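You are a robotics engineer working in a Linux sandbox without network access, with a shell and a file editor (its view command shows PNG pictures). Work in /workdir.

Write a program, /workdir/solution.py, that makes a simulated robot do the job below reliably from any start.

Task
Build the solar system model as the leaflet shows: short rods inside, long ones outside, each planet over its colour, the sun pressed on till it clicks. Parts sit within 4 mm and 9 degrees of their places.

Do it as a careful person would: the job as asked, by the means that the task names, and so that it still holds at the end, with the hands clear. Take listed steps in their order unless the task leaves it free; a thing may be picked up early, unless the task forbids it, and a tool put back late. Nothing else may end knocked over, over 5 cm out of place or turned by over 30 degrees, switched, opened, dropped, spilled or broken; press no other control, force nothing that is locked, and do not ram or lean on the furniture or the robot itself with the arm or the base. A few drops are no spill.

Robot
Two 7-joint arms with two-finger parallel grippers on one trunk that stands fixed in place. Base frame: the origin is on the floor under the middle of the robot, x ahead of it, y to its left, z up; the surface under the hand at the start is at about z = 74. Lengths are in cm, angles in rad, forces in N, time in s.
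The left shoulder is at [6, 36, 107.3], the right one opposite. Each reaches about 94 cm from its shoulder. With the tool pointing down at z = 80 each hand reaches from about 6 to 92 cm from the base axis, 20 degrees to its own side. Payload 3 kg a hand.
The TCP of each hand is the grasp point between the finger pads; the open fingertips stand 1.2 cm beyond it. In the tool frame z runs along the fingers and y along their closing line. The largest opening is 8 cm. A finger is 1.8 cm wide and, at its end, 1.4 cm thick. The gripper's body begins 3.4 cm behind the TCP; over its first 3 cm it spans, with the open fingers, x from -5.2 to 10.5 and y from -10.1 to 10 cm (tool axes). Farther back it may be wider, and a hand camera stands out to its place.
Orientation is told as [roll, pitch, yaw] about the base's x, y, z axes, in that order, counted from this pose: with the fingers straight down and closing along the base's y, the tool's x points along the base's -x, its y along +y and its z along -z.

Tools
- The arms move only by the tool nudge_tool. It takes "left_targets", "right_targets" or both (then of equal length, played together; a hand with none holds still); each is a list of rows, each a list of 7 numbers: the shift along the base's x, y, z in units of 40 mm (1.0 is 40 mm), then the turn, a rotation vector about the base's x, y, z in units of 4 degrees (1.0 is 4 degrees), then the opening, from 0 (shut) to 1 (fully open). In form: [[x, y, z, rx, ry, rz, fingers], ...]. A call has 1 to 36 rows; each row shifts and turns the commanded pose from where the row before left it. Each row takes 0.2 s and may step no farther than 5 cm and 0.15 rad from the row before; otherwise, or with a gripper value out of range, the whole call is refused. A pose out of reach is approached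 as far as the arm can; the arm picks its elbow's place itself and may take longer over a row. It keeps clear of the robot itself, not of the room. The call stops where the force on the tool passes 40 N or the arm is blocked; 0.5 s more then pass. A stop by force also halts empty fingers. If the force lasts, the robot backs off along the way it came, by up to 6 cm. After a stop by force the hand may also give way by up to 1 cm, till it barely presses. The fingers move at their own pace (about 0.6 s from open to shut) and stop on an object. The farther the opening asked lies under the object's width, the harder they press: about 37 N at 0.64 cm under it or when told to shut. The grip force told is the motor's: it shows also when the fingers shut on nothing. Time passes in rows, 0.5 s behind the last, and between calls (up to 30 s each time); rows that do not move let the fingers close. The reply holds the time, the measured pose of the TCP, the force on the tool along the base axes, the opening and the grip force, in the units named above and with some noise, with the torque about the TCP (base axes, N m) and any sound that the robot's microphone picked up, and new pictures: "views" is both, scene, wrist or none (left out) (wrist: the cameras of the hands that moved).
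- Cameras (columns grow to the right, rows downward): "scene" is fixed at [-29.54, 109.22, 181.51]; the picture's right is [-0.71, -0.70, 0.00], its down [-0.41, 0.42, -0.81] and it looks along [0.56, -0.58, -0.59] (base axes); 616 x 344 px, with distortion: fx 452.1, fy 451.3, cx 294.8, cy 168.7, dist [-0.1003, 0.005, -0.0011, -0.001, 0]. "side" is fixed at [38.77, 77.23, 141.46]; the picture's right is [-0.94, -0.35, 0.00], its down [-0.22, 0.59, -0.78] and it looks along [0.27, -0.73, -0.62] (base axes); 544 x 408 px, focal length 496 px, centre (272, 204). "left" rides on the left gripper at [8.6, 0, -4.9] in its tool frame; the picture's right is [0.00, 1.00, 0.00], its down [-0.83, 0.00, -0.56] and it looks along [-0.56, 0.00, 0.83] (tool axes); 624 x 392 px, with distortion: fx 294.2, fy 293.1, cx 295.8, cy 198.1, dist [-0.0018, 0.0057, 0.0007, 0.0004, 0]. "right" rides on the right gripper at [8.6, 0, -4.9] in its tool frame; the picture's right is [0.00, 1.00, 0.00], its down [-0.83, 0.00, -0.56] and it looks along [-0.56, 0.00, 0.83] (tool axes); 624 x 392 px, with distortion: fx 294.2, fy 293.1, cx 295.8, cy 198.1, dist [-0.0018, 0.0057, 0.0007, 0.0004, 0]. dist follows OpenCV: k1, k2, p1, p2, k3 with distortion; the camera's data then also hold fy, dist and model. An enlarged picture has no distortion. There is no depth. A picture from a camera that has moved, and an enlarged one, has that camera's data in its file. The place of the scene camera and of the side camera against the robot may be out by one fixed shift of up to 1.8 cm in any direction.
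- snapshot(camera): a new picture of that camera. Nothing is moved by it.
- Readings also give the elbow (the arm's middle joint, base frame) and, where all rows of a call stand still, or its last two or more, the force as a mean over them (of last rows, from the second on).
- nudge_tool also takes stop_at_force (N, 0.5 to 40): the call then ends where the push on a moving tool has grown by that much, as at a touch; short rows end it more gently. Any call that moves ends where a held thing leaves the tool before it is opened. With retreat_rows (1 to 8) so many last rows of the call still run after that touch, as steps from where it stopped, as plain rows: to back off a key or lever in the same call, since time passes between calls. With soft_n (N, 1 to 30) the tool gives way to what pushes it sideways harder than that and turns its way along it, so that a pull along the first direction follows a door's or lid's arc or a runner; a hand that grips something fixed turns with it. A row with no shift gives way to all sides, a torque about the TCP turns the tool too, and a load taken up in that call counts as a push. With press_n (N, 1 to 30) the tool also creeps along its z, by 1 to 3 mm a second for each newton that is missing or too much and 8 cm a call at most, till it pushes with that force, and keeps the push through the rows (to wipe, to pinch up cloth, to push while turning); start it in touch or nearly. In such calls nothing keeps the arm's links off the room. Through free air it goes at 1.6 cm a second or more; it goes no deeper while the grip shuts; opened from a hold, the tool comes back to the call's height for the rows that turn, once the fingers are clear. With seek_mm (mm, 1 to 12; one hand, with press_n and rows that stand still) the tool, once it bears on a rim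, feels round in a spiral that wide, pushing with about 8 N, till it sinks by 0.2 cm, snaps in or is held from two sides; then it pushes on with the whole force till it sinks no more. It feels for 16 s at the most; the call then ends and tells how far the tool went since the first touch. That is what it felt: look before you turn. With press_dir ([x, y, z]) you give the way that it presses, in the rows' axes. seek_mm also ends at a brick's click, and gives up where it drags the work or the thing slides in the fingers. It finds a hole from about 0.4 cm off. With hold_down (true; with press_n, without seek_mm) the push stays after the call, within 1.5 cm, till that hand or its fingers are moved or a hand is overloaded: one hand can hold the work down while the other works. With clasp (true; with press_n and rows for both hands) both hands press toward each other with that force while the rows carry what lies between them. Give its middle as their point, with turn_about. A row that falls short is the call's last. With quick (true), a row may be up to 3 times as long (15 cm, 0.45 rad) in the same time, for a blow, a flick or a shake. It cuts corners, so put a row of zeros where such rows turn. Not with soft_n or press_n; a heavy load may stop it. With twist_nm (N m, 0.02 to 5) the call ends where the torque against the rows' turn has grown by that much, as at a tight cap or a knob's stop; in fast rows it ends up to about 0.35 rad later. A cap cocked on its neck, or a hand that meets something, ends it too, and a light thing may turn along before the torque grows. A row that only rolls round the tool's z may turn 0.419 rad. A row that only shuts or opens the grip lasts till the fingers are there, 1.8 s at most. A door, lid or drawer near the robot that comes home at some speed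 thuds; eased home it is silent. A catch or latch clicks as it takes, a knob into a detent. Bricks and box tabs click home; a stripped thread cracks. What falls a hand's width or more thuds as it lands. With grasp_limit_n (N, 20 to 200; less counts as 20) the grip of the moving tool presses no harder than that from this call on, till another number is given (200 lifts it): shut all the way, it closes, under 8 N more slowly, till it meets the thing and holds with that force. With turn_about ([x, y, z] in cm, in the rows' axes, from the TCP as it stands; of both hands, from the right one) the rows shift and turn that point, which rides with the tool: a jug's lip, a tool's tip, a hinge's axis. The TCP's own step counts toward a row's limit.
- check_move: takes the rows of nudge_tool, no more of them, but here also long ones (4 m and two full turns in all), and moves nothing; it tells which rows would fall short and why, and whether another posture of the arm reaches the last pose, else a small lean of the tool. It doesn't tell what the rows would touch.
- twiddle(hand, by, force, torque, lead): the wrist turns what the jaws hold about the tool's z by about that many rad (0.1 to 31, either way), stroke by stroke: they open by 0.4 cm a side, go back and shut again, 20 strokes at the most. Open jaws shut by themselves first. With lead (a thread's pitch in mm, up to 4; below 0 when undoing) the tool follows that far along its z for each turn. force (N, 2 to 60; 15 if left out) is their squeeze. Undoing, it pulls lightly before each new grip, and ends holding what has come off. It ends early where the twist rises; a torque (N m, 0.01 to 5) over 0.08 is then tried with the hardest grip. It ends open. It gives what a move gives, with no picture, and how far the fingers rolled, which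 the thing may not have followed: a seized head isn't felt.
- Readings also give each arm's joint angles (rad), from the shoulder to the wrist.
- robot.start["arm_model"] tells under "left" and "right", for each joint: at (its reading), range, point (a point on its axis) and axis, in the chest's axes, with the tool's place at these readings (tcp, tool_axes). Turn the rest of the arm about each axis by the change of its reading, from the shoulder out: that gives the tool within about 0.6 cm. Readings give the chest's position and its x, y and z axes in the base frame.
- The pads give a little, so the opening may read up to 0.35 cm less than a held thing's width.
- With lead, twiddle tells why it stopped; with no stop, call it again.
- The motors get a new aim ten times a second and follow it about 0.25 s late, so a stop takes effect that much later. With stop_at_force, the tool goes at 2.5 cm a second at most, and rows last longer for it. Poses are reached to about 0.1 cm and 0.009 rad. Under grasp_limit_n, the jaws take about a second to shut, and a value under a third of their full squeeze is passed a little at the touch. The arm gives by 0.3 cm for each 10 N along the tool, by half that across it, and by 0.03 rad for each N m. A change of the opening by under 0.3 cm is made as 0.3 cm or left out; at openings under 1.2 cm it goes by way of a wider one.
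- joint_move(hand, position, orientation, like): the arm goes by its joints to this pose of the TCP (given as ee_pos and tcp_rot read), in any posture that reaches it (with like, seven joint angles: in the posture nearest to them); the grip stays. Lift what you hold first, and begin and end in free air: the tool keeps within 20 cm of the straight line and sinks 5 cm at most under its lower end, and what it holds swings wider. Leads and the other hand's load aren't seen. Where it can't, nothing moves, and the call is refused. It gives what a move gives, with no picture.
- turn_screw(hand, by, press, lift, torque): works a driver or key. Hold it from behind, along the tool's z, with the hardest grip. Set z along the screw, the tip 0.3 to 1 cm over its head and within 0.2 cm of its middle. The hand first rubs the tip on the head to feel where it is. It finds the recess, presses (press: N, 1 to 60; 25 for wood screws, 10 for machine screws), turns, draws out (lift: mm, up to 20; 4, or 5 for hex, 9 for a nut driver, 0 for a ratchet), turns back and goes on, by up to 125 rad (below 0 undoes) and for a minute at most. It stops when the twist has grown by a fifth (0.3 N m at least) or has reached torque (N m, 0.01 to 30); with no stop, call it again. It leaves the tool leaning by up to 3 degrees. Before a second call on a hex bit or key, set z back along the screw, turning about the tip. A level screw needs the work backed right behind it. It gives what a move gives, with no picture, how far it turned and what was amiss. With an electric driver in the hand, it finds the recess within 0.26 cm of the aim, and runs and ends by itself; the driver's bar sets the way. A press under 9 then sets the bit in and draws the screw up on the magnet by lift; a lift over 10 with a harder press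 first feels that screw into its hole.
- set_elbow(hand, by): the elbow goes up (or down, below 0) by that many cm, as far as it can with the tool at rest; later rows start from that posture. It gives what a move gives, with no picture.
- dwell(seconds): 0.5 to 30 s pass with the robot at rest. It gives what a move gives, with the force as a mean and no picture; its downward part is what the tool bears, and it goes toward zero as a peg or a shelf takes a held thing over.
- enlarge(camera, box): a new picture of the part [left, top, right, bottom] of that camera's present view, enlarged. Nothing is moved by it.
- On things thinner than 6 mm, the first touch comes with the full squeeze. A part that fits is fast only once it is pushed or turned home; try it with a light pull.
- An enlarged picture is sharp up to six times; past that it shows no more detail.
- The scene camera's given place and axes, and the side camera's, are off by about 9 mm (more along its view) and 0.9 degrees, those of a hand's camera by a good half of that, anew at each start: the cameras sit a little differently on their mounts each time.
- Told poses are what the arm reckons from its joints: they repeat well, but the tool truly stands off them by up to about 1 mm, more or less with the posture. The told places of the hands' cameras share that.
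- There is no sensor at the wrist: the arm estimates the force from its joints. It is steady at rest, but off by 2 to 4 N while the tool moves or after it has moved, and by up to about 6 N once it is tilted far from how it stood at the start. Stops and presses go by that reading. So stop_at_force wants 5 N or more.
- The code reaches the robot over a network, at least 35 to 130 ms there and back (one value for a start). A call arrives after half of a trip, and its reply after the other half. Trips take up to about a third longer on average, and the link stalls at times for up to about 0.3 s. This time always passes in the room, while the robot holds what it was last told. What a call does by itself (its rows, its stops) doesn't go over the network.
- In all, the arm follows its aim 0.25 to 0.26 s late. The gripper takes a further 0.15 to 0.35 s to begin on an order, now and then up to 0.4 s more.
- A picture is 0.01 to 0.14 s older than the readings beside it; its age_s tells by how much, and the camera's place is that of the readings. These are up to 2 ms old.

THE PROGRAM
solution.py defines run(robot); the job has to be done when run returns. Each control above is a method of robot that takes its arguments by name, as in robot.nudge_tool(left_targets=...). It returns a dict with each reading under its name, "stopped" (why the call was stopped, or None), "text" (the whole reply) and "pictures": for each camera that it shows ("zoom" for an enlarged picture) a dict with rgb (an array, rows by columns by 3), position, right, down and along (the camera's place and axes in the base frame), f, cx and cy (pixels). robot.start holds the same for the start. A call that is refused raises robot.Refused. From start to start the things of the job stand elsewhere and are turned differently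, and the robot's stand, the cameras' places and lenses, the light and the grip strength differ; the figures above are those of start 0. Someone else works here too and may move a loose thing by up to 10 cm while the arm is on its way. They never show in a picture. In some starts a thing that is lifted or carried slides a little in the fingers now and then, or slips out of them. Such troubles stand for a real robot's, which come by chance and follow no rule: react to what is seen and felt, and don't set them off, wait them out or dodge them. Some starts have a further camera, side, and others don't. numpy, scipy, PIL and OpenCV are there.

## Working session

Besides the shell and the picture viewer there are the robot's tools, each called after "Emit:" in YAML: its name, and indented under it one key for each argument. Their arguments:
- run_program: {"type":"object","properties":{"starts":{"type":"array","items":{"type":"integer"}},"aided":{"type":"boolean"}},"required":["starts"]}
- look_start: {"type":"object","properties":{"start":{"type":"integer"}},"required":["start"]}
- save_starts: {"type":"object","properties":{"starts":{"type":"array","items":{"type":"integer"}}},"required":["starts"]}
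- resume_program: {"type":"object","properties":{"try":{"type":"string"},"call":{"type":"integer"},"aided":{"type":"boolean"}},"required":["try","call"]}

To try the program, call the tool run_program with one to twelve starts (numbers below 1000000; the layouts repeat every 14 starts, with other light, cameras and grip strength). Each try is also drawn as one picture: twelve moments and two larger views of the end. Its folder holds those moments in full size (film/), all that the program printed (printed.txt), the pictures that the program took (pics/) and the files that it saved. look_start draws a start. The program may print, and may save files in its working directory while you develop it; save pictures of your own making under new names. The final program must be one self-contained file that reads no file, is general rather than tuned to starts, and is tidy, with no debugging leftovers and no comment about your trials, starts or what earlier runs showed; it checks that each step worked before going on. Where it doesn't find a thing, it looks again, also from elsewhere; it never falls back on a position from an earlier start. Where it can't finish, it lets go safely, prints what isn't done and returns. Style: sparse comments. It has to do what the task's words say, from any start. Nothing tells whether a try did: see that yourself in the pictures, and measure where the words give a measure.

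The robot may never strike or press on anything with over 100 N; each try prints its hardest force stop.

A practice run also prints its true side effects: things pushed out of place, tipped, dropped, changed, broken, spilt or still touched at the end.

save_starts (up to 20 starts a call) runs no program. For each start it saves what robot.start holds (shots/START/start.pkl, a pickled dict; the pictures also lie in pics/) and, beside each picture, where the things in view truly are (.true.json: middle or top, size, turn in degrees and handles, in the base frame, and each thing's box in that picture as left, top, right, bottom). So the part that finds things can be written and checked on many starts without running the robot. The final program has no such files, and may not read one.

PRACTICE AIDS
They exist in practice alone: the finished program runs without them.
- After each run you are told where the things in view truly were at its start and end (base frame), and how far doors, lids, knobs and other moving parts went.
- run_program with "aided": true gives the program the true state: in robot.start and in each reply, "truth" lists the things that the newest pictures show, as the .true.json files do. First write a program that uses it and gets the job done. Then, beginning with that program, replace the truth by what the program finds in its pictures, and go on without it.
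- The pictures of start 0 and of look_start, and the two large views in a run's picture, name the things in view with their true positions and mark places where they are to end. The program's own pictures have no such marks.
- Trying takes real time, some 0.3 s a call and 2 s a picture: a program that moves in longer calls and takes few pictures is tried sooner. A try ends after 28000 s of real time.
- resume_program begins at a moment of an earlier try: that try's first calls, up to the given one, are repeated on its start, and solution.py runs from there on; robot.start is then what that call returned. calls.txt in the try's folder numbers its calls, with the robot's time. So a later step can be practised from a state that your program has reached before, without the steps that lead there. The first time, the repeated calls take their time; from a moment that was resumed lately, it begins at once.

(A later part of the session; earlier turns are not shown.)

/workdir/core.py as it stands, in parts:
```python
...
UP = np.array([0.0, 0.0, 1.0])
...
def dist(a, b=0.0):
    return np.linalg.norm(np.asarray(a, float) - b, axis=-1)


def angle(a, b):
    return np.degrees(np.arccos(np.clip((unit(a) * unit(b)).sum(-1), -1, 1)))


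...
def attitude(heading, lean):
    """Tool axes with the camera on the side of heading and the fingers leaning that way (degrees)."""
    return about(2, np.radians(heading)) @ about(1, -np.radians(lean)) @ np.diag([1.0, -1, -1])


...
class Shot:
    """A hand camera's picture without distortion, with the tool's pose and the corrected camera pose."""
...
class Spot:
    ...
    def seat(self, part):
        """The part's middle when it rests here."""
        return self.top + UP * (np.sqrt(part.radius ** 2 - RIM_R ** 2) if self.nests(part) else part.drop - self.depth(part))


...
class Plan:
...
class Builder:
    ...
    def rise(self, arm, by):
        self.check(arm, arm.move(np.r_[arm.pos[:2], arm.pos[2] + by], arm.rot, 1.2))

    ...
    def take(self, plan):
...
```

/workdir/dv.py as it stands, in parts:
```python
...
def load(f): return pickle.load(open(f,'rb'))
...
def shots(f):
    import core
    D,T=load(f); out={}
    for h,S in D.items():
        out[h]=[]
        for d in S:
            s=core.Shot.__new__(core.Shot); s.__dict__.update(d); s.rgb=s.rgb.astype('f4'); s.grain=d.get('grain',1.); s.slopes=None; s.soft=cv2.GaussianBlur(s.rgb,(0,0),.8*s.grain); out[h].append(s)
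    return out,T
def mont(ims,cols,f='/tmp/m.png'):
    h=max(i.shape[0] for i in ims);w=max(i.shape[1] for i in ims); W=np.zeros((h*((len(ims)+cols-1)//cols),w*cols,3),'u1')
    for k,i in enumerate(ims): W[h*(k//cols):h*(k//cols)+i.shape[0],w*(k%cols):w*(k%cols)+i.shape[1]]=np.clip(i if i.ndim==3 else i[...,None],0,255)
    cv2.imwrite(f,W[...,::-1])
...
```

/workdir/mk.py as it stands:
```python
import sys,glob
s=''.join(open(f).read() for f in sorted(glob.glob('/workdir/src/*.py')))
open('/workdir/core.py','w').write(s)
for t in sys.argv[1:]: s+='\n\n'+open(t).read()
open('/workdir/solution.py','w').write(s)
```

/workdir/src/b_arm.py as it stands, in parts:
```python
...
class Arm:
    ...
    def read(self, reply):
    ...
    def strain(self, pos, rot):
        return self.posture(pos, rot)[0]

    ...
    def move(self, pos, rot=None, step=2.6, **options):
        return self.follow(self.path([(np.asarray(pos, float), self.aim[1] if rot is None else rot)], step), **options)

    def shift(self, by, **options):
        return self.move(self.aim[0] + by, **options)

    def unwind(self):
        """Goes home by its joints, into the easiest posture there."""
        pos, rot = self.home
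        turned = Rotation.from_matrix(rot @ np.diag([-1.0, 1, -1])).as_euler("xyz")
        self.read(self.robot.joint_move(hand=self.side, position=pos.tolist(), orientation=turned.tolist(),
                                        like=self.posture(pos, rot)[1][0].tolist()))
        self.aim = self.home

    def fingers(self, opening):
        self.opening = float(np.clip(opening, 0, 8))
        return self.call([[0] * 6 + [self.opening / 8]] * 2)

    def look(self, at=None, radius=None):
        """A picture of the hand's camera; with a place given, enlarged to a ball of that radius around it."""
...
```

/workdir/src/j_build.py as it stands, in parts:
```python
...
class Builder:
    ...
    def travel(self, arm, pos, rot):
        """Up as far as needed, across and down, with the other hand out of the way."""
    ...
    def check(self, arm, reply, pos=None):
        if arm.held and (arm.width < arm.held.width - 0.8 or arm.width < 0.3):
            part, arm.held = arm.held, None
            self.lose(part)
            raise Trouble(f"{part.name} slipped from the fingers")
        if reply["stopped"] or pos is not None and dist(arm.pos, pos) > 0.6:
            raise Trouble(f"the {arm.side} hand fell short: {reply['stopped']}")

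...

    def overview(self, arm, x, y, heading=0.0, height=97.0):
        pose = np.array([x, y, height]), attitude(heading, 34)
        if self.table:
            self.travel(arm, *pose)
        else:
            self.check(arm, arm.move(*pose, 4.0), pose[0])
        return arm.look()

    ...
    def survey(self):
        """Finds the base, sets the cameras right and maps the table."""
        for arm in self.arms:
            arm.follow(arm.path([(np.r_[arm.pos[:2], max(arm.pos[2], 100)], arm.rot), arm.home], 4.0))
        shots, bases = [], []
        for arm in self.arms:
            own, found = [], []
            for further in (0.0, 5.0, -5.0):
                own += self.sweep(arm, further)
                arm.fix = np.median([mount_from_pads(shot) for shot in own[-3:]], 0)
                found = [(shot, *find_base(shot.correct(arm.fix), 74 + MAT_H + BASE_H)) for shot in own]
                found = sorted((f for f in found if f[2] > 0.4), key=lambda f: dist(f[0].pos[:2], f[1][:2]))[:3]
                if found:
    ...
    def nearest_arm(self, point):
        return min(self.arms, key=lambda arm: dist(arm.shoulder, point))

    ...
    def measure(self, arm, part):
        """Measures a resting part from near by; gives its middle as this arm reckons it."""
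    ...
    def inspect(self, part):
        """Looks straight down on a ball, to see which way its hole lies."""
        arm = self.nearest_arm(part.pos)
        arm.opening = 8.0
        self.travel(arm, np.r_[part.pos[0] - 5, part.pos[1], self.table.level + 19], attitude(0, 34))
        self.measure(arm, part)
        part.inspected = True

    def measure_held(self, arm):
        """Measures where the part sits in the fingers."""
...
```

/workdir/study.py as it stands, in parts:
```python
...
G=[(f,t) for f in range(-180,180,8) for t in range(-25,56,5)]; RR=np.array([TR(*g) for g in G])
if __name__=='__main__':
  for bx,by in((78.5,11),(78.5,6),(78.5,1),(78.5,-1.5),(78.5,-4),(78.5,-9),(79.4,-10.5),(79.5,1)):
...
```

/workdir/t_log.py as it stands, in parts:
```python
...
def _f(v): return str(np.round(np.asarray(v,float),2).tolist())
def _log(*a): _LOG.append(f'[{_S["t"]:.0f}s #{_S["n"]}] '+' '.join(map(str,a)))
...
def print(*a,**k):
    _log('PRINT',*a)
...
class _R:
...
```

```bash
cd /workdir && cat runs/013*/log.txt; ls runs/013*; cat runs/011*/log.txt | head -30
```

```text
[ 67.97 -49.99  96.02] [-0.391  0.267  0.162  2.194 -0.103  0.25  -3.086]
(65, -48, 95, -10, 34) q=[-0.34, 0.22, 0.11, 2.39, -0.16, -0.06, -3.04] el=136 mine [-0.36, 0.22, 0.12, 2.39, -0.21, -0.06, -3.0] st=0.3 None
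(73, -36, 95, 0, 34) q=[-0.12, 0.37, 0.09, 2.14, -0.24, 0.04, -2.95] el=134 mine [-0.08, 0.37, 0.07, 2.15, -0.17, 0.03, -3.0] st=0.2 None
(64, -22, 95, 10, 34) q=[0.34, 0.21, -0.15, 2.4, -0.34, -0.07, -2.78] el=137 mine [0.4, 0.21, -0.19, 2.41, -0.15, -0.07, -2.93] st=0.3 None
(72, -10, 95, 15, 34) q=[0.42, 0.46, -0.08, 1.99, -0.27, 0.1, -2.78] el=132 mine [0.48, 0.46, -0.13, 2.0, -0.16, 0.09, -2.86] st=0.2 None
(64, 0, 95, 25, 34) q=[0.6, 0.4, -0.08, 2.09, -0.37, 0.07, -2.68] el=133 mine [0.68, 0.4, -0.15, 2.1, -0.23, 0.06, -2.79] st=0.2 None
(78, -25, 93, 0, 34) q=[0.27, 0.55, -0.14, 1.91, -0.2, 0.1, -2.78] el=130 mine [0.27, 0.55, -0.15, 1.91, -0.19, 0.1, -2.79] st=0.2 None
(78, 6, 93, 30, 25) q=[0.4, 0.89, 0.18, 1.24, -0.22, 0.59, -3.02] el=121 mine [0.54, 0.88, -0.01, 1.25, 0.01, 0.58, -3.15] st=0.3 None
(70, 0, 93, 90, 30) q=[0.75, 0.68, -0.4, 1.56, 0.96, 0.93, 1.43] el=127 mine [0.37, 0.64, 0.08, 1.6, 0.63, 0.78, 1.57] st=0.3 None
(70, 0, 93, 170, -10) q=[0.93, 0.72, -0.5, 1.52, 0.27, 0.86, 0.57] el=126 mine [0.54, 0.65, -0.01, 1.52, -0.14, 0.84, 0.8] st=0.1 None
(62, -30, 90, -90, 30) q=[0.72, 0.4, -0.51, 2.08, -0.41, 0.87, -1.05] el=134 mine [0.43, 0.36, -0.22, 2.07, -0.55, 0.92, -0.96] st=0.2 None
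(62, -30, 90, 0, -30) q=[0.17, 0.56, -0.09, 1.68, 0.09, 1.43, -3.1] el=130 mine [0.1, 0.56, -0.01, 1.68, 0.05, 1.43, -3.07] st=0.2 None
(54, -30, 86, 0, 25) q=[0.52, 0.23, -0.42, 2.69, -0.18, -0.2, -2.82] el=136 mine [0.48, 0.22, -0.35, 2.7, -0.05, -0.2, -2.93] st=0.4 None
(68, -50, 96, -12, 25) q=[-0.28, 0.26, 0.05, 2.2, -0.02, 0.24, -3.14] el=136 mine [-0.39, 0.27, 0.16, 2.19, -0.12, 0.24, -3.07] st=0.2 None
elbow [-0.276  0.264  0.051  2.196 -0.023  0.243 -3.142] [21.71, -40.0, 135.71] [ 68.   -50.07  96.04] 51.0
[ 68.02 -49.97  96.01] [-0.374  0.269  0.145  2.196 -0.106  0.243 -3.081]
[67.98 49.99 95.98] [-0.394  0.269  0.166  2.194 -0.117  0.25  -3.074]
(65, -48, 95, -10, 34) q=[-0.35, 0.22, 0.12, 2.39, -0.18, -0.07, -3.03] el=136 mine [-0.36, 0.22, 0.12, 2.39, -0.21, -0.06, -3.0] st=0.3 None
(73, -36, 95, 0, 34) q=[-0.09, 0.37, 0.07, 2.15, -0.16, 0.03, -3.02] el=134 mine [-0.09, 0.37, 0.07, 2.15, -0.17, 0.03, -3.0] st=0.2 None
(64, -22, 95, 10, 34) q=[0.35, 0.21, -0.16, 2.4, -0.34, -0.07, -2.77] el=136 mine [0.43, 0.21, -0.21, 2.41, -0.14, -0.07, -2.93] st=0.3 None
(72, -10, 95, 15, 34) q=[0.42, 0.46, -0.08, 1.99, -0.27, 0.1, -2.78] el=132 mine [0.49, 0.47, -0.13, 1.99, -0.16, 0.09, -2.86] st=0.2 None
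(64, 0, 95, 25, 34) q=[0.58, 0.4, -0.07, 2.09, -0.37, 0.07, -2.69] el=133 mine [0.71, 0.4, -0.17, 2.1, -0.15, 0.05, -2.86] st=0.2 None
(78, -25, 93, 0, 34) q=[0.27, 0.55, -0.14, 1.91, -0.21, 0.11, -2.77] el=130 mine [0.28, 0.55, -0.15, 1.91, -0.18, 0.1, -2.79] st=0.2 None
(78, 6, 93, 30, 25) q=[0.4, 0.89, 0.18, 1.24, -0.22, 0.59, -3.03] el=121 mine [0.53, 0.88, -0.01, 1.25, 0.01, 0.58, -3.15] st=0.3 None
elbow [ 0.396  0.888  0.185  1.239 -0.225  0.592 -3.026] [32.8, 23.12, 120.9] [78.   -5.98 93.02] 72.8
[68.06 49.93 96.03] [-0.36   0.267  0.133  2.192 -0.08   0.25  -3.098]calls.txt
film
film.png
log.txt
pics
printed.txt
solution.py
[25s #12]     fit_base [87.74, 39.45, 77.88, -2.08] 0.05
[25s #12]     fit_base [78.56, 5.92, 76.32, 0.0] 0.77
[25s #12]     fit_base [78.53, 5.89, 76.28, 0.0] 0.77
[25s #12]     fit_base [78.52, 5.9, 76.29, 0.0] 0.77
[25s #12]     fit_base [78.49, 5.92, 76.24, 0.0] 0.76
[42s #23]     fit_base [27.13, -30.1, 73.86, -1.22] 0.06
[42s #23]     fit_base [41.14, -55.84, 73.9, -0.99] 0.00
[42s #23]     fit_base [78.46, 6.23, 76.21, 0.01] 0.78
[42s #23]     fit_base [78.52, 6.19, 76.29, 0.0] 0.79
[42s #23]     fit_base [78.48, 6.26, 76.35, 0.0] 0.80
[46s #24] SURVEY [78.49, 6.07, 76.28, 0.0] ['[0.09, -0.19, 0.03]', '[-0.09, 0.19, -0.03]'] 6 []
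[62s #27]     measure_ball the sun [-0.1, -0.03, -0.02] 0.98
[62s #27]     axis_of None
[62s #28]     check right hand would fall short: row 23, 24, 25, 26, 27, 28, 30 (row 23: joint 1 at its end (1 is at the shoulder); short by 2.2 cm and 0.052 rad; another posture of the arm reaches the last pose)
[62s #29]     check right hand would fall short: row 23, 24, 25, 26, 27, 28, 31 (row 23: joint 1 at its end (1 is at the shoulder); short by 3.5 cm and 0.105 rad; another posture of the arm reaches the last pose)
[62s #30]     check right hand would fall short: row 24, 25, 26, 27, 28, 30, 31 (row 24: joint 1 at its end (1 is at the shoulder); short by 3.7 cm and 0.087 rad; another posture of the arm reaches the last pose)
[62s #31]     check right hand would fall short: row 21, 22, 23, 24, 25, 26, 27, 28, 31 (row 21: joint 1 at its end (1 is at the shoulder); short by 0.8 cm and 0.035 rad; another posture of the arm reaches the last pose)
[62s #32]     check right hand would fall short: row 23, 24, 25, 26, 27, 28 (row 23: joint 1 at its end (1 is at the shoulder); short by 1.0 cm and 0.017 rad; another posture of the arm reaches the last pose)
[62s #33]     check right hand would fall short: row 23, 24, 25, 26, 27, 28, 31 (row 23: joint 1 at its end (1 is at the shoulder); short by 0.3 cm and 0.0 rad; another posture of the arm reaches the last pose)
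[62s #34]     check right hand would fall short: row 23, 24, 25, 26, 27, 28, 30 (row 23: joint 1, 2 at its end (1 is at the shoulder); short by 2.4 cm and 0.035 rad; another posture of the arm reaches the last pose)
[62s #35]     check right hand would fall short: row 20, 21, 22, 23, 24, 25, 28 (row 20: joint 1 at its end (1 is at the shoulder); short by 0.8 cm and 0.0 rad; another posture of the arm reaches the last pose)
[62s #36]     check right hand would fall short: row 28, 29, 30, 31, 32, 33 (row 28: joint 1 at its end (1 is at the shoulder); short by 6.8 cm and 0.07 rad; another posture of the arm reaches the last pose)
[62s #37]     check right hand would fall short: row 26, 27, 28, 29, 30, 31, 32, 33 (row 26: joint 1 at its end (1 is at the shoulder); short by 0.6 cm and 0.0 rad; another posture of the arm reaches the last pose)
[62s #37] PRINT no hand can bring the sun to its place; trying again
[62s #38]     check right hand would fall short: row 23, 24, 25, 26, 27, 28, 30 (row 23: joint 1 at its end (1 is at the shoulder); short by 2.2 cm and 0.052 rad; another posture of the arm reaches the last pose)
[62s #39]     check right hand would fall short: row 23, 24, 25, 26, 27, 28, 31 (row 23: joint 1 at its end (1 is at the shoulder); short by 3.5 cm and 0.105 rad; another posture of the arm reaches the last pose)
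[62s #40]     check right hand would fall short: row 24, 25, 26, 27, 28, 30, 31 (row 24: joint 1 at its end (1 is at the shoulder); short by 3.7 cm and 0.087 rad; another posture of the arm reaches the last pose)
[62s #41]     check right hand would fall short: row 21, 22, 23, 24, 25, 26, 27, 28, 31 (row 21: joint 1 at its end (1 is at the shoulder); short by 0.8 cm and 0.035 rad; another posture of the arm reaches the last pose)
[62s #42]     check right hand would fall short: row 23, 24, 25, 26, 27, 28 (row 23: joint 1 at its end (1 is at the shoulder); short by 1.0 cm and 0.017 rad; another posture of the arm reaches the last pose)
[62s #43]     check right hand would fall short: row 23, 24, 25, 26, 27, 28, 31 (row 23: joint 1 at its end (1 is at the shoulder); short by 0.3 cm and 0.0 rad; another posture of the arm reaches the last pose)
```

```bash
cd /workdir && python3 - <<'E'
import re
p='src/j_build.py'; s=open(p).read()
a=s.index('    def overview('); b=s.index('        shots, bases = [], []')
s=s[:a]+'''    def overview(self, arm, x, y, heading):
        pose = np.array([x, y, 95.0]), attitude(heading, 34)
        if self.table:
            self.travel(arm, *pose)
        else:
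            self.check(arm, arm.move(*pose, 4.0), pose[0])
        return arm.look()

    def sweep(self, arm, further=0.0):
        arm.opening = 8.0
        return [self.overview(arm, x + further, -arm.sign * y, arm.sign * heading)
                for x, y, heading in ((64, 48, -10), (73, 36, 0), (63, 22, 10), (72, 10, 15), (64, 0, 25))]

    def look_down(self, point, height):
        """Brings the nearest hand's camera straight over the point. Gives that arm."""
        arm = self.nearest_arm(point)
        arm.opening = 8.0
        rots = attitude(np.arange(-180, 180, 15), np.full(24, 34))
        places = np.r_[point[:2], self.table.level + height] - rots @ arm.mount[0]
        cost = arm.strain(places, rots) + (angle(rots[:, :, 0], arm.rot[:, 0]) / 120) ** 2
        self.travel(arm, places[cost.argmin()], rots[cost.argmin()])
        return arm

    def survey(self):
        """Finds the base, sets the cameras right and maps the table."""
        for arm in self.arms:
            if arm.pos[2] < 100:
                arm.shift((100 - arm.pos[2]) * UP)
            arm.unwind()
'''+s[b:]
a=s.index('        arm = self.nearest_arm(part.pos)\n        arm.opening = 8.0'); b=s.index('        part.inspected = True\n\n    def measure_held')
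s=s[:a]+'''        self.measure(self.look_down(part.pos, 28), part)
'''+s[b:]
open(p,'w').write(s)
E
python3 mk.py t_log.py && python3 -c "import core"
```

```text
(no output)
```

Emit:
run_program:
  starts: [0]

```text
start 0: the program ran to its end; ended at 133 s after 65 calls; force stops 0; side effects: solar rod3 is still touched; picture: runs/014_start0/film.png
truly, at the start (base frame, cm): model base middle [78.5, 6.0, 79.2], turned -90.0 degrees; short rod middle [68.5, 44.5, 77.3], turned -90.0 degrees; grey planet middle [85.5, 25.4, 75.6], turned -20.0 degrees; short rod middle [68.5, 38.7, 77.3], turned -90.0 degrees; yellow planet middle [72.8, 25.4, 75.9], turned 97.0 degrees; short rod middle [68.5, 32.9, 77.3], turned -90.0 degrees; blue and green planet middle [76.6, 42.5, 76.1], turned 91.0 degrees; short rod middle [68.5, 27.1, 77.3], turned -90.0 degrees; red planet middle [56.2, 35.1, 75.1], turned 43.0 degrees; long rod middle [68.5, -14.5, 79.1], turned -90.0 degrees; striped brown planet middle [59.3, -26.7, 76.5], turned -116.0 degrees; long rod middle [68.5, -20.3, 79.1], turned -90.0 degrees; ringed planet middle [84.3, -33.5, 76.5], turned 36.0 degrees; long rod middle [68.5, -26.1, 79.1], turned -90.0 degrees; teal planet middle [85.5, -15.0, 76.4], turned -90.0 degrees; long rod middle [68.5, -31.9, 79.1], turned -90.0 degrees
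truly, at the end (base frame, cm): model base middle [78.5, 6.0, 79.2], turned -90.0 degrees; short rod middle [68.5, 44.5, 77.3], turned -90.0 degrees; grey planet middle [85.5, 25.4, 75.6], turned -20.0 degrees; short rod middle [68.5, 38.7, 77.3], turned -90.0 degrees; yellow planet middle [72.8, 25.4, 75.9], turned 97.0 degrees; short rod middle [68.5, 32.9, 77.3], turned -90.0 degrees; blue and green planet middle [76.6, 42.5, 76.1], turned 91.0 degrees; short rod middle [67.0, -49.7, 93.9], turned -140.0 degrees; red planet middle [56.2, 35.1, 75.1], turned 43.0 degrees; long rod middle [68.5, -14.5, 79.1], turned -90.0 degrees; striped brown planet middle [59.3, -26.7, 76.5], turned -116.0 degrees; long rod middle [68.5, -20.3, 79.1], turned -90.0 degrees; ringed planet middle [84.3, -33.5, 76.5], turned 36.0 degrees; long rod middle [68.5, -26.1, 79.1], turned -90.0 degrees; teal planet middle [85.5, -15.0, 76.4], turned -90.0 degrees; long rod middle [68.5, -31.9, 79.1], turned -90.0 degrees
cpu 24
[81s #42] PRINT time_s: 81.2
left_ee_pos: [68.0, 49.98, 96.04]
left_tcp_rot: [0.0, 0.435, -2.934]
left_wrist_f
[114s #59] PRINT a short rod has turned in the fingers; trying again
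[114s #59] PRINT no hand can bring a short rod to its place; trying again
[114s #59] PRINT no hand can bring a short rod to its place; trying again
[114s #59] PRINT no hand can bring a short rod to its place; trying again
```

```bash
cd /workdir && cat runs/014*/log.txt | tail -n +11 | cut -c1-330
```

```text
[42s #24] SURVEY [78.5, 6.05, 76.33, 0.0] ['[0.06, -0.17, -0.03]', '[-0.06, 0.17, 0.03]'] 9 ['a long rod']
[56s #27]     measure_ball the sun [-0.11, -0.01, -0.03] 0.97
[56s #27]     axis_of None
[56s #28] PLAN the sun [85.6, -23.96, 77.23] tilt 0 right pin None [78.5, 6.05, 83.83] -53/25 -7/25 early 0.00 cost 4.2
[61s #31]     measure_ball the sun [-0.02, -0.0, -0.01] 0.96
[61s #31]     axis_of None
[68s #35]   took 5.59 [-0.01, 0.0, 0.3] [0.42, 0.0, -0.91]
[73s #38]     measure_ball the sun [-0.01, -0.01, 0.03] 0.84
[73s #38]     axis_of None
[73s #38]   held [0.0, 0.01, 0.28] [0.42, 0.0, -0.91]
[73s #39]     fit_base [78.47, 6.17, 76.37, 0.0] 0.84
[73s #39]   sight [0.02, -0.04, 0.01]
[78s #41]     call right [78.34, 6.19, 84.97] [-0.9, -1.0, 4.5] 5.59 right joints allow a turn about the tool's z of: [4.712, -1.571]
[81s #42]     call right [78.38, 6.2, 84.94] [-7.4, -6.0, 18.9] 5.59 right joints allow a turn about the tool's z of: [4.712, -1.571]
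[81s #42] PRINT time_s: 81.2
left_ee_pos: [68.0, 49.98, 96.04]
left_tcp_rot: [0.0, 0.435, -2.934]
left_wrist_force: [0.6, -0.2, -0.7]
left_mean force: [0.54, -0.19, -0.63]
left_torque: [-0.04, 0.05, 0.02]
left_gripper_width: 8.0
left_grasp_force: 0.1
left_joint angles: [-0.208, 0.265, -0.012, 2.19, 0.031, 0.251, -3.182]
left_elbow: [21.91, 39.4, 135.6]
right_ee_pos: [78.38, 6.2, 84.94]
right_tcp_rot: [0.002, 0.443, 3.011]
right_wrist_force: [-7.4, -6.0, 18.9]
right_mean force: [-7.56, -6.13, 18.93]
right_torque: [-0.21, 0.12, -0.1]
right_gripper_width: 5.59
right_grasp_force: 36.6
right_joint angles: [0.7, 1.103, -0.229, 1.042, -0.152, 0.688, -2.279]
right_elbow: [31.59, -16.9, 114.4]
right joints allow a turn about the tool's z of: [4.712, -1.571]
chest position: [-0.07, -0.01, 107.29]
chest axes: [[1.0, 0.0, 0.0006], [0.0, 1.0, 0.0002], [-0.0006, -0.0002, 1.0]]
[86s #46]     measure_ball the sun [0.0, 0.02, 0.08] 0.98
[86s #46]     axis_of None
[86s #46] PRINT    seated the sun [0.   0.02 0.08] 0.0
[86s #47] PLAN a short rod [68.5, 27.05, 77.28] tilt 0 right socket 1 [83.23, 1.73, 77.83] 38/45 75/45 early 0.15 cost 7.8
[93s #50]     measure_rod [0.32, 0.2, 0.0] tilt 0.0 0.72
[100s #54]   took 0.67 [-1.49, 0.0, 1.84] [0.71, -0.0, -0.71]
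[114s #59]     measure_rod [0.04, 0.08, 1.0] tilt 20.5 0.77
[114s #59]   held [-1.28, 0.02, 0.38] [0.91, -0.0, -0.42]
[114s #59] PRINT a short rod has turned in the fingers; trying again
[114s #59] PRINT no hand can bring a short rod to its place; trying again
[114s #59] PRINT no hand can bring a short rod to its place; trying again
[114s #59] PRINT no hand can bring a short rod to its place; trying again
```

View /workdir/runs/014_start0/film.png

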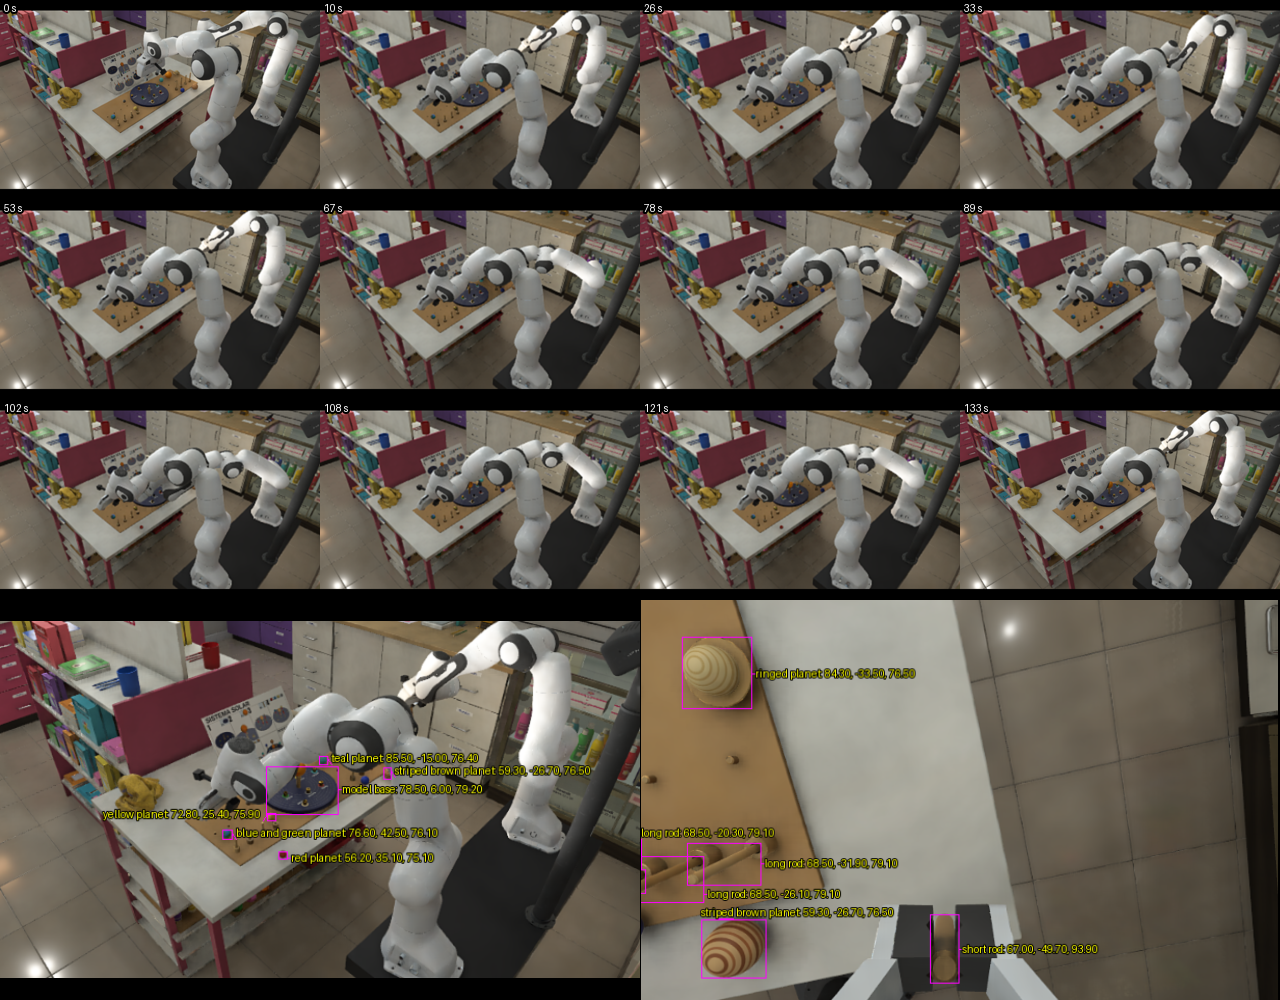

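```bash
cd /workdir && sed -n '38,66p' runs/014*/calls.txt | cut -c1-200; cat >> dv.py <<'E'
def logshots(run):
    import core,glob
    out=[]
    for side,d in load(glob.glob(f'/workdir/runs/{run}*/shots.pkl')[0]):
        s=core.Shot.__new__(core.Shot); s.__dict__.update(d); s.side=side; s.rgb=cv2.imdecode(s.rgb,1).astype('f4'); s.soft=cv2.GaussianBlur(s.rgb,(0,0),.8*s.grain); out.append(s)
    return out
def show(run,ns,cols=3,k=.7):
    S=[s for s in logshots(run) if s.n in ns]
    ims=[cv2.resize(s.rgb,None,fx=k*624/s.rgb.shape[1],fy=k*624/s.rgb.shape[1],interpolation=cv2.INTER_AREA) for s in S]
    for s,i in zip(S,ims): cv2.putText(i,str(s.n),(3,14),0,.5,(255,0,255),1)
    mont(ims,cols)
if __name__=='__main__':
    import sys; show(sys.argv[1],[int(a) for a in sys.argv[2].split(',')],*[t(a) for t,a in zip((int,float),sys.argv[3:])])
E
python3 dv.py 014 38,39,46,50,59 3 .8
```

```text
38 72.9 s enlarge
39 73.0 s snapshot
40 74.5 s nudge_tool
41 78.0 s nudge_tool
42 81.2 s nudge_tool
43 82.3 s nudge_tool
44 83.7 s nudge_tool
45 85.8 s nudge_tool
46 85.9 s enlarge
47 88.8 s check_move
48 88.9 s check_move
49 92.7 s nudge_tool
50 92.7 s enlarge
51 95.2 s nudge_tool
52 96.6 s nudge_tool
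53 97.9 s nudge_tool
54 100.1 s nudge_tool
55 100.2 s check_move
56 101.7 s nudge_tool
57 108.0 s nudge_tool
58 114.1 s nudge_tool
59 114.2 s enlarge
60 119.7 s check_move
61 120.8 s nudge_tool
62 120.9 s check_move
63 122.8 s nudge_tool
64 127.8 s nudge_tool
65 132.9 s nudge_tool
```

View /tmp/m.png

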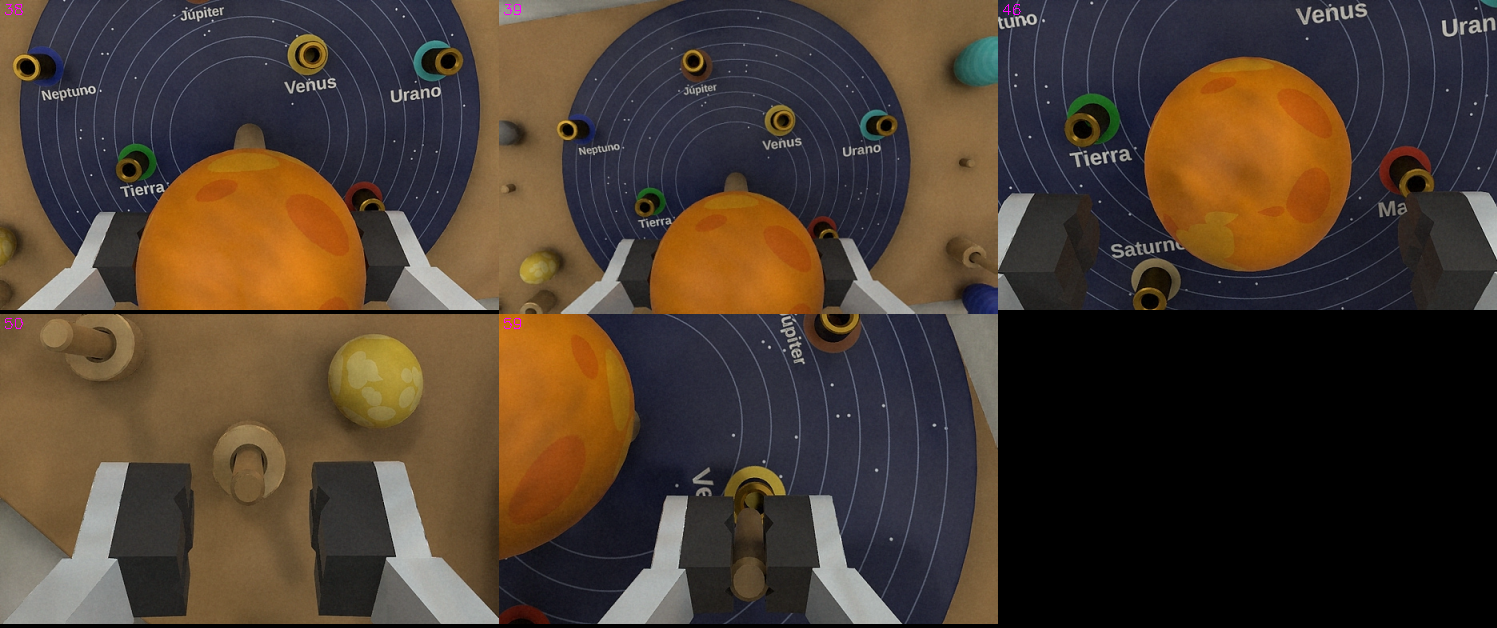

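```bash
cd /workdir && cat > solution.py <<'E'
def run(robot):
    def p(r):
        print(r['time_s'],r['right_ee_pos'],r['right_wrist_force'],r['stopped'],[k for k in r if not k.startswith(('left','right','chest'))],[l for l in r['text'].split('\n') if not l.startswith(('left','right','chest','time'))])
    p(robot.start)
    for k in range(9):
        r=robot.nudge_tool(right_targets=[[0,0,-.05,0,0,0,0]]+[[0]*7]*2); p(r)
        if r['stopped']: break
E
```

```text
(no output)
```

Emit:
resume_program:
  try: "014_start0"
  call: 40

```text
start 0: the program ran to its end; ended at 85 s after 9 calls; force stops 0; side effects: solar sun is still touched; picture: runs/015_start0/film.png
truly, at the start (base frame, cm): model base middle [78.5, 6.0, 79.2], turned -90.0 degrees; short rod middle [68.5, 44.5, 77.3], turned -90.0 degrees; grey planet middle [85.5, 25.4, 75.6], turned -20.0 degrees; short rod middle [68.5, 38.7, 77.3], turned -90.0 degrees; yellow planet middle [72.8, 25.4, 75.9], turned 97.0 degrees; short rod middle [68.5, 32.9, 77.3], turned -90.0 degrees; blue and green planet middle [76.6, 42.5, 76.1], turned 91.0 degrees; short rod middle [68.5, 27.1, 77.3], turned -90.0 degrees; red planet middle [56.2, 35.1, 75.1], turned 43.0 degrees; long rod middle [68.5, -14.5, 79.1], turned -90.0 degrees; striped brown planet middle [59.3, -26.7, 76.5], turned -116.0 degrees; long rod middle [68.5, -20.3, 79.1], turned -90.0 degrees; ringed planet middle [84.3, -33.5, 76.5], turned 36.0 degrees; long rod middle [68.5, -26.1, 79.1], turned -90.0 degrees; teal planet middle [85.5, -15.0, 76.4], turned -90.0 degrees; long rod middle [68.5, -31.9, 79.1], turned -90.0 degrees
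truly, at the end (base frame, cm): model base middle [78.5, 6.0, 79.2], turned -90.0 degrees; short rod middle [68.5, 44.5, 77.3], turned -90.0 degrees; grey planet middle [85.5, 25.4, 75.6], turned -20.0 degrees; short rod middle [68.5, 38.7, 77.3], turned -90.0 degrees; yellow planet middle [72.8, 25.4, 75.9], turned 97.0 degrees; short rod middle [68.5, 32.9, 77.3], turned -90.0 degrees; blue and green planet middle [76.6, 42.5, 76.1], turned 91.0 degrees; short rod middle [68.5, 27.1, 77.3], turned -90.0 degrees; red planet middle [56.2, 35.1, 75.1], turned 43.0 degrees; long rod middle [68.5, -14.5, 79.1], turned -90.0 degrees; striped brown planet middle [59.3, -26.7, 76.5], turned -116.0 degrees; long rod middle [68.5, -20.3, 79.1], turned -90.0 degrees; ringed planet middle [84.3, -33.5, 76.5], turned 36.0 degrees; long rod middle [68.5, -26.1, 79.1], turned -90.0 degrees; teal planet middle [85.5, -15.0, 76.4], turned -90.0 degrees; long rod middle [68.5, -31.9, 79.1], turned -90.0 degrees
74.5 [78.34, 6.2, 87.42] [0.2, 0.2, 0.1] None ['stopped', 'text', 'time_s', 'pictures', 'arm_model'] []
75.7 [78.34, 6.22, 87.2] [0.7, -0.1, 1.5] None ['stopped', 'text', 'time_s', 'pictures'] []
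76.8 [78.34, 6.2, 86.97] [0.2, 0.0, 1.1] None ['stopped', 'text', 'time_s', 'pictures'] []
77.9 [78.34, 6.22, 86.83] [0.5, -0.2, 2.1] None ['stopped', 'text', 'time_s', 'pictures'] []
79.1 [78.33, 6.21, 86.63] [-0.4, 0.1, 1.5] None ['stopped', 'text', 'time_s', 'pictures'] []
80.2 [78.33, 6.21, 86.62] [-1.1, -0.6, 4.4] None ['stopped', 'text', 'time_s', 'pictures'] []
81.4 [78.33, 6.17, 86.18] [0.5, -0.6, 1.1] None ['stopped', 'text', 'time_s', 'pictures'] []
82.5 [78.32, 6.19, 85.99] [0.6, 0.0, 1.4] None ['stopped', 'text', 'time_s', 'pictures'] []
83.7 [78.35, 6.2, 85.84] [1.2, 0.4, 0.9] None ['stopped', 'text', 'time_s', 'pictures'] []
84.8 [78.32, 6.2, 85.62] [0.1, 0.4, 2.1] None ['stopped', 'text', 'time_s', 'pictures'] []
```

```bash
cd /workdir && cat > solution.py <<'E'
def run(robot):
    def p(r):
        print(r['time_s'],r['right_ee_pos'],r['right_wrist_force'],r['stopped'],[l for l in r['text'].split('\n') if not l.startswith(('left','right','chest','time'))])
    for k in range(13):
        r=robot.nudge_tool(right_targets=[[0,0,-.05,0,0,0,0]]+[[0]*7]*2); p(r)
        if r['stopped']: break
E
```

```text
(no output)
```

Emit:
resume_program:
  try: "015_start0"
  call: 49

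```text
start 0: the program ran to its end; ended at 100 s after 13 calls; force stops 0; side effects: solar sun is still touched; picture: runs/016_start0/film.png
truly, at the start (base frame, cm): model base middle [78.5, 6.0, 79.2], turned -90.0 degrees; short rod middle [68.5, 44.5, 77.3], turned -90.0 degrees; grey planet middle [85.5, 25.4, 75.6], turned -20.0 degrees; short rod middle [68.5, 38.7, 77.3], turned -90.0 degrees; yellow planet middle [72.8, 25.4, 75.9], turned 97.0 degrees; short rod middle [68.5, 32.9, 77.3], turned -90.0 degrees; blue and green planet middle [76.6, 42.5, 76.1], turned 91.0 degrees; short rod middle [68.5, 27.1, 77.3], turned -90.0 degrees; red planet middle [56.2, 35.1, 75.1], turned 43.0 degrees; long rod middle [68.5, -14.5, 79.1], turned -90.0 degrees; striped brown planet middle [59.3, -26.7, 76.5], turned -116.0 degrees; long rod middle [68.5, -20.3, 79.1], turned -90.0 degrees; ringed planet middle [84.3, -33.5, 76.5], turned 36.0 degrees; long rod middle [68.5, -26.1, 79.1], turned -90.0 degrees; teal planet middle [85.5, -15.0, 76.4], turned -90.0 degrees; long rod middle [68.5, -31.9, 79.1], turned -90.0 degrees
truly, at the end (base frame, cm): model base middle [78.5, 6.1, 79.2], turned -90.0 degrees; short rod middle [68.5, 44.5, 77.3], turned -90.0 degrees; grey planet middle [85.5, 25.4, 75.6], turned -20.0 degrees; short rod middle [68.5, 38.7, 77.3], turned -90.0 degrees; yellow planet middle [72.8, 25.4, 75.9], turned 97.0 degrees; short rod middle [68.5, 32.9, 77.3], turned -90.0 degrees; blue and green planet middle [76.6, 42.5, 76.1], turned 91.0 degrees; short rod middle [68.5, 27.1, 77.3], turned -90.0 degrees; red planet middle [56.2, 35.1, 75.1], turned 43.0 degrees; striped brown planet middle [59.3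, -26.7, 76.5], turned -116.0 degrees; ringed planet middle [84.3, -33.5, 76.5], turned 36.0 degrees; dark blue planet middle [63.3, -15.9, 76.3], turned 93.0 degrees; orange sun middle [78.5, 6.1, 84.7], turned -45.0 degrees; planet board middle [78.5, 6.0, 75.2], turned -90.0 degrees; solar system leaflet middle [107.0, 3.4, 87.3], turned -88.0 degrees
86.0 [78.34, 6.2, 85.41] [0.4, 0.1, 0.9] None []
87.1 [78.33, 6.19, 85.19] [1.2, 0.7, 0.5] None []
88.3 [78.34, 6.2, 84.99] [0.5, 0.1, 1.7] None []
89.4 [78.34, 6.2, 84.97] [0.5, -0.2, 4.0] None []
90.6 [78.34, 6.2, 84.96] [-0.3, -1.0, 6.9] None []
91.8 [78.35, 6.21, 84.96] [-1.4, -1.9, 9.8] None []
92.9 [78.35, 6.21, 84.95] [-2.4, -2.9, 12.6] None []
94.0 [78.36, 6.21, 84.95] [-3.5, -3.7, 15.4] None []
95.2 [78.38, 6.21, 84.94] [-4.7, -4.8, 18.2] None []
96.3 [78.37, 6.2, 84.92] [-6.6, -6.0, 21.0] None []
97.5 [78.38, 6.2, 84.9] [-4.7, -4.9, 23.3] None []
98.6 [78.36, 6.18, 84.81] [-5.2, -5.3, 24.6] None ['heard: snap']
99.8 [78.37, 6.19, 84.8] [-12.2, -9.5, 29.3] None []
```

```bash
cd /workdir
python3 -c "
import json
d=json.load(open('shots/7/pics/000_scene.true.json'))
for t in d['things']:
    if 'red' in t['name'] or 'base' in t['name']: print(t)
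print([k for k in d], len(d['things']))"
cat > t_rod.py <<'E'
_truth=[None]
_old=_R.__getattr__
def _ga(s,n):
    g=_old(s,n)
    def h(**k):
        r=g(**k)
        if 'truth' in r: _truth[0]=r['truth']
        return r
    return h
_R.__getattr__=_ga
def _tell(arm,tag):
    arm.look(arm.held.pos,arm.held.drop+.9)
    T=[t for t in _truth[0] if 'rod' in t['name']]
    t=min(T,key=lambda t:dist(t['centre'],arm.held.pos))
    _log(tag,arm.width,'rel',_f((np.array(t['centre'])-arm.pos)@arm.rot),'hold',_f(arm.hold[0]),{k:v for k,v in t.items() if k not in('name','box','centre')})
def _build(self):
    self.survey(); T=self.table; self.done=[]; self.shunned_spots=[]
    rods=[p for p in T.parts[9:] if p.pos is not None]
    for rod,lean in zip(rods,(45,35,25,15,55,8,20,0)):
        arm=self.nearest_arm(rod.pos); R=attitude(0,lean); spot=rod.spot
        plan=Plan(0,arm,rod,spot,R,R,0.3)
        try:
            self.take(plan); _tell(arm,f'lean {lean} lifted')
            p=arm.aim[0].copy()
            self.travel(arm,np.array([70,-arm.sign*5,92.]),attitude(arm.sign*40,lean)); _tell(arm,'moved')
            self.travel(arm,p,R); _tell(arm,'back')
            r=arm.shift(-3.4*UP,step=.3,stop_at_force=10); _log('down',r['stopped'],_f(arm.force))
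            arm.held=None; arm.fingers(2); self.rise(arm,5); rod.spot=spot; rod.pos=spot.seat(rod); rod.axis=UP
        except Trouble as e: _log('TR',e)
Builder.build=_build
E
python3 mk.py t_log.py t_rod.py
```

```text
{'name': 'model base', 'centre': [78.5, 1.0, 79.2], 'size': [30.0, 30.0, 9.3], 'yaw': -90.0, 'tilt': 0, 'foot_top_z': [74.6, 83.9], 'box': [200, 121, 309, 211]}
{'name': 'red planet', 'centre': [58.3, 34.9, 75.1], 'size': [2.5, 2.5, 2.3], 'yaw': 152.0, 'tilt': 180, 'foot_top_z': [74.0, 76.3], 'box': [281, 296, 293, 308]}
['time_s', 'things'] 16
```

Emit:
run_program:
  starts: [0]
  aided: true

```text
start 0: the program ran to its end; ended at 227 s after 140 calls; force stops 0; side effects: none; picture: runs/017_start0/film.png
truly, at the start (base frame, cm): model base middle [78.5, 6.0, 79.2], turned -90.0 degrees; short rod middle [68.5, 44.5, 77.3], turned -90.0 degrees; grey planet middle [85.5, 25.4, 75.6], turned -20.0 degrees; short rod middle [68.5, 38.7, 77.3], turned -90.0 degrees; yellow planet middle [72.8, 25.4, 75.9], turned 97.0 degrees; short rod middle [68.5, 32.9, 77.3], turned -90.0 degrees; blue and green planet middle [76.6, 42.5, 76.1], turned 91.0 degrees; short rod middle [68.5, 27.1, 77.3], turned -90.0 degrees; red planet middle [56.2, 35.1, 75.1], turned 43.0 degrees; long rod middle [68.5, -14.5, 79.1], turned -90.0 degrees; striped brown planet middle [59.3, -26.7, 76.5], turned -116.0 degrees; long rod middle [68.5, -20.3, 79.1], turned -90.0 degrees; ringed planet middle [84.3, -33.5, 76.5], turned 36.0 degrees; long rod middle [68.5, -26.1, 79.1], turned -90.0 degrees; teal planet middle [85.5, -15.0, 76.4], turned -90.0 degrees; long rod middle [68.5, -31.9, 79.1], turned -90.0 degrees
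truly, at the end (base frame, cm): model base middle [78.5, 6.0, 79.2], turned -90.0 degrees; short rod middle [68.5, 44.5, 77.3], turned -90.0 degrees; grey planet middle [85.5, 25.4, 75.6], turned -20.0 degrees; short rod middle [68.5, 38.7, 77.3], turned -90.0 degrees; yellow planet middle [72.8, 25.4, 75.9], turned 97.0 degrees; short rod middle [68.5, 32.9, 77.3], turned -90.0 degrees; blue and green planet middle [76.6, 42.5, 76.1], turned 91.0 degrees; short rod middle [68.5, 27.1, 77.3], turned -90.0 degrees; red planet middle [56.2, 35.1, 75.1], turned 43.0 degrees; long rod middle [68.5, -14.4, 79.1], turned -90.0 degrees; striped brown planet middle [59.3, -26.7, 76.5], turned -116.0 degrees; long rod middle [68.5, -20.3, 79.1], turned -90.0 degrees; ringed planet middle [84.3, -33.5, 76.5], turned 36.0 degrees; long rod middle [68.5, -26.0, 79.1], turned -90.0 degrees; teal planet middle [85.5, -15.0, 76.4], turned -90.0 degrees; long rod middle [68.6, -31.8, 79.1], turned -90.0 degrees
cpu 13
```

```bash
cd /workdir && cat runs/017*/log.txt | tail -n +11 | grep -v ' call ' | sed "s/'size.*'yaw/'yaw/; s/'foot_top_z.*//" | cut -c1-200; python3 - <<'E'
import dv
S=dv.logshots('017'); print([s.n for s in S])
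E
```

```text
[42s #24] SURVEY [78.52, 6.02, 76.34, 0.0] ['[0.06, -0.18, 0.02]', '[-0.06, 0.18, -0.02]'] 9 ['a short rod']
[54s #27]     measure_rod [0.29, 0.11, -0.0] tilt 0.0 0.84
[59s #31] TR the left hand fell short: None
[60s #34]     measure_rod [-0.0, -0.09, -0.01] tilt 0.0 0.65
[68s #38]   took 0.69 [-1.11, 0.01, 2.04] [0.57, -0.0, -0.82]
[68s #39] lean 35 lifted 0.69 rel [-1.23, 0.13, 1.95] hold [-1.11, 0.01, 2.04] {'yaw': -90.0, 'tilt': 1, 
[73s #42] moved 0.69 rel [-1.18, 0.14, 1.92] hold [-1.11, 0.01, 2.04] {'yaw': -130.0, 'tilt': 0, 
[78s #45] back 0.69 rel [-1.14, 0.07, 1.93] hold [-1.11, 0.01, 2.04] {'yaw': -90.0, 'tilt': 0, 
[81s #46] down None [0.6, -0.6, 1.8]
[87s #51]     measure_rod [0.03, 0.1, -0.0] tilt 0.0 0.57
[94s #55]   took 0.69 [-0.84, 0.0, 2.21] [0.42, -0.0, -0.91]
[94s #56] lean 25 lifted 0.69 rel [-0.89, 0.15, 2.09] hold [-0.84, 0.0, 2.21] {'yaw': -90.0, 'tilt': 0, 
[99s #59] moved 0.69 rel [-0.94, 0.1, 2.07] hold [-0.84, 0.0, 2.21] {'yaw': -129.0, 'tilt': 0, 
[103s #62] back 0.69 rel [-1.03, 0.11, 2.16] hold [-0.84, 0.0, 2.21] {'yaw': -90.0, 'tilt': 0, 
[107s #63] down None [1.2, 0.8, 1.2]
[119s #70]     measure_rod [-0.16, -0.13, 0.02] tilt 0.0 0.84
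[127s #75]   took 0.69 [-0.97, -0.01, 4.02] [0.26, 0.0, -0.97]
[127s #76] lean 15 lifted 0.69 rel [-0.93, 0.13, 3.92] hold [-0.97, -0.01, 4.02] {'yaw': -90.0, 'tilt': 0, 
[131s #79] moved 0.69 rel [-1.02, 0.11, 3.97] hold [-0.97, -0.01, 4.02] {'yaw': -50.0, 'tilt': 0, 
[134s #82] back 0.69 rel [-0.95, 0.11, 3.94] hold [-0.97, -0.01, 4.02] {'yaw': -90.0, 'tilt': 0, 
[138s #83] down None [0.7, 0.4, 2.3]
[146s #88]     measure_rod [0.14, 0.04, -0.0] tilt 0.0 0.86
[156s #94]   took 0.68 [-3.1, -0.01, 2.53] [0.82, 0.0, -0.57]
[156s #95] lean 55 lifted 0.68 rel [-3.16, 0.12, 2.3] hold [-3.1, -0.01, 2.53] {'yaw': -90.0, 'tilt': 0, 
[161s #98] moved 0.68 rel [-3.23, 0.13, 2.27] hold [-3.1, -0.01, 2.53] {'yaw': -50.0, 'tilt': 0, 
[166s #101] back 0.68 rel [-3.18, 0.07, 2.26] hold [-3.1, -0.01, 2.53] {'yaw': -90.0, 'tilt': 0, 
[169s #102] down None [-0.1, 0.2, 2.3]
[176s #107]     measure_rod [-0.19, -0.15, -0.01] tilt 0.0 0.70
[184s #111]   took 0.7 [-0.52, 0.01, 4.1] [0.14, -0.0, -0.99]
[184s #112] lean 8 lifted 0.7 rel [-0.51, 0.13, 4.0] hold [-0.52, 0.01, 4.1] {'yaw': -90.0, 'tilt': 0, 
[187s #115] moved 0.7 rel [-0.52, 0.13, 4.02] hold [-0.52, 0.01, 4.1] {'yaw': -50.0, 'tilt': 0, 
[191s #118] back 0.7 rel [-0.48, 0.14, 3.99] hold [-0.52, 0.01, 4.1] {'yaw': -90.0, 'tilt': 0, 
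[195s #119] down None [1.1, 0.0, 2.2]
[201s #124]     measure_rod [-0.09, 0.04, -0.01] tilt 0.0 0.68
[211s #130]   took 0.7 [-1.24, 0.01, 3.94] [0.34, -0.0, -0.94]
[211s #131] lean 20 lifted 0.7 rel [-1.27, 0.07, 3.82] hold [-1.24, 0.01, 3.94] {'yaw': -90.0, 'tilt': 0, 
[215s #134] moved 0.7 rel [-1.26, 0.07, 3.8] hold [-1.24, 0.01, 3.94] {'yaw': -50.0, 'tilt': 0, 
[220s #137] back 0.7 rel [-1.26, 0.08, 3.81] hold [-1.24, 0.01, 3.94] {'yaw': -90.0, 'tilt': 0, 
[223s #138] down None [-0.3, -0.7, 2.6]
[4, 6, 8, 10, 12, 15, 17, 19, 21, 23, 27, 34, 39, 42, 45, 51, 56, 59, 62, 70, 76, 79, 82, 88, 95, 98, 101, 107, 112, 115, 118, 124, 131, 134, 137]
```

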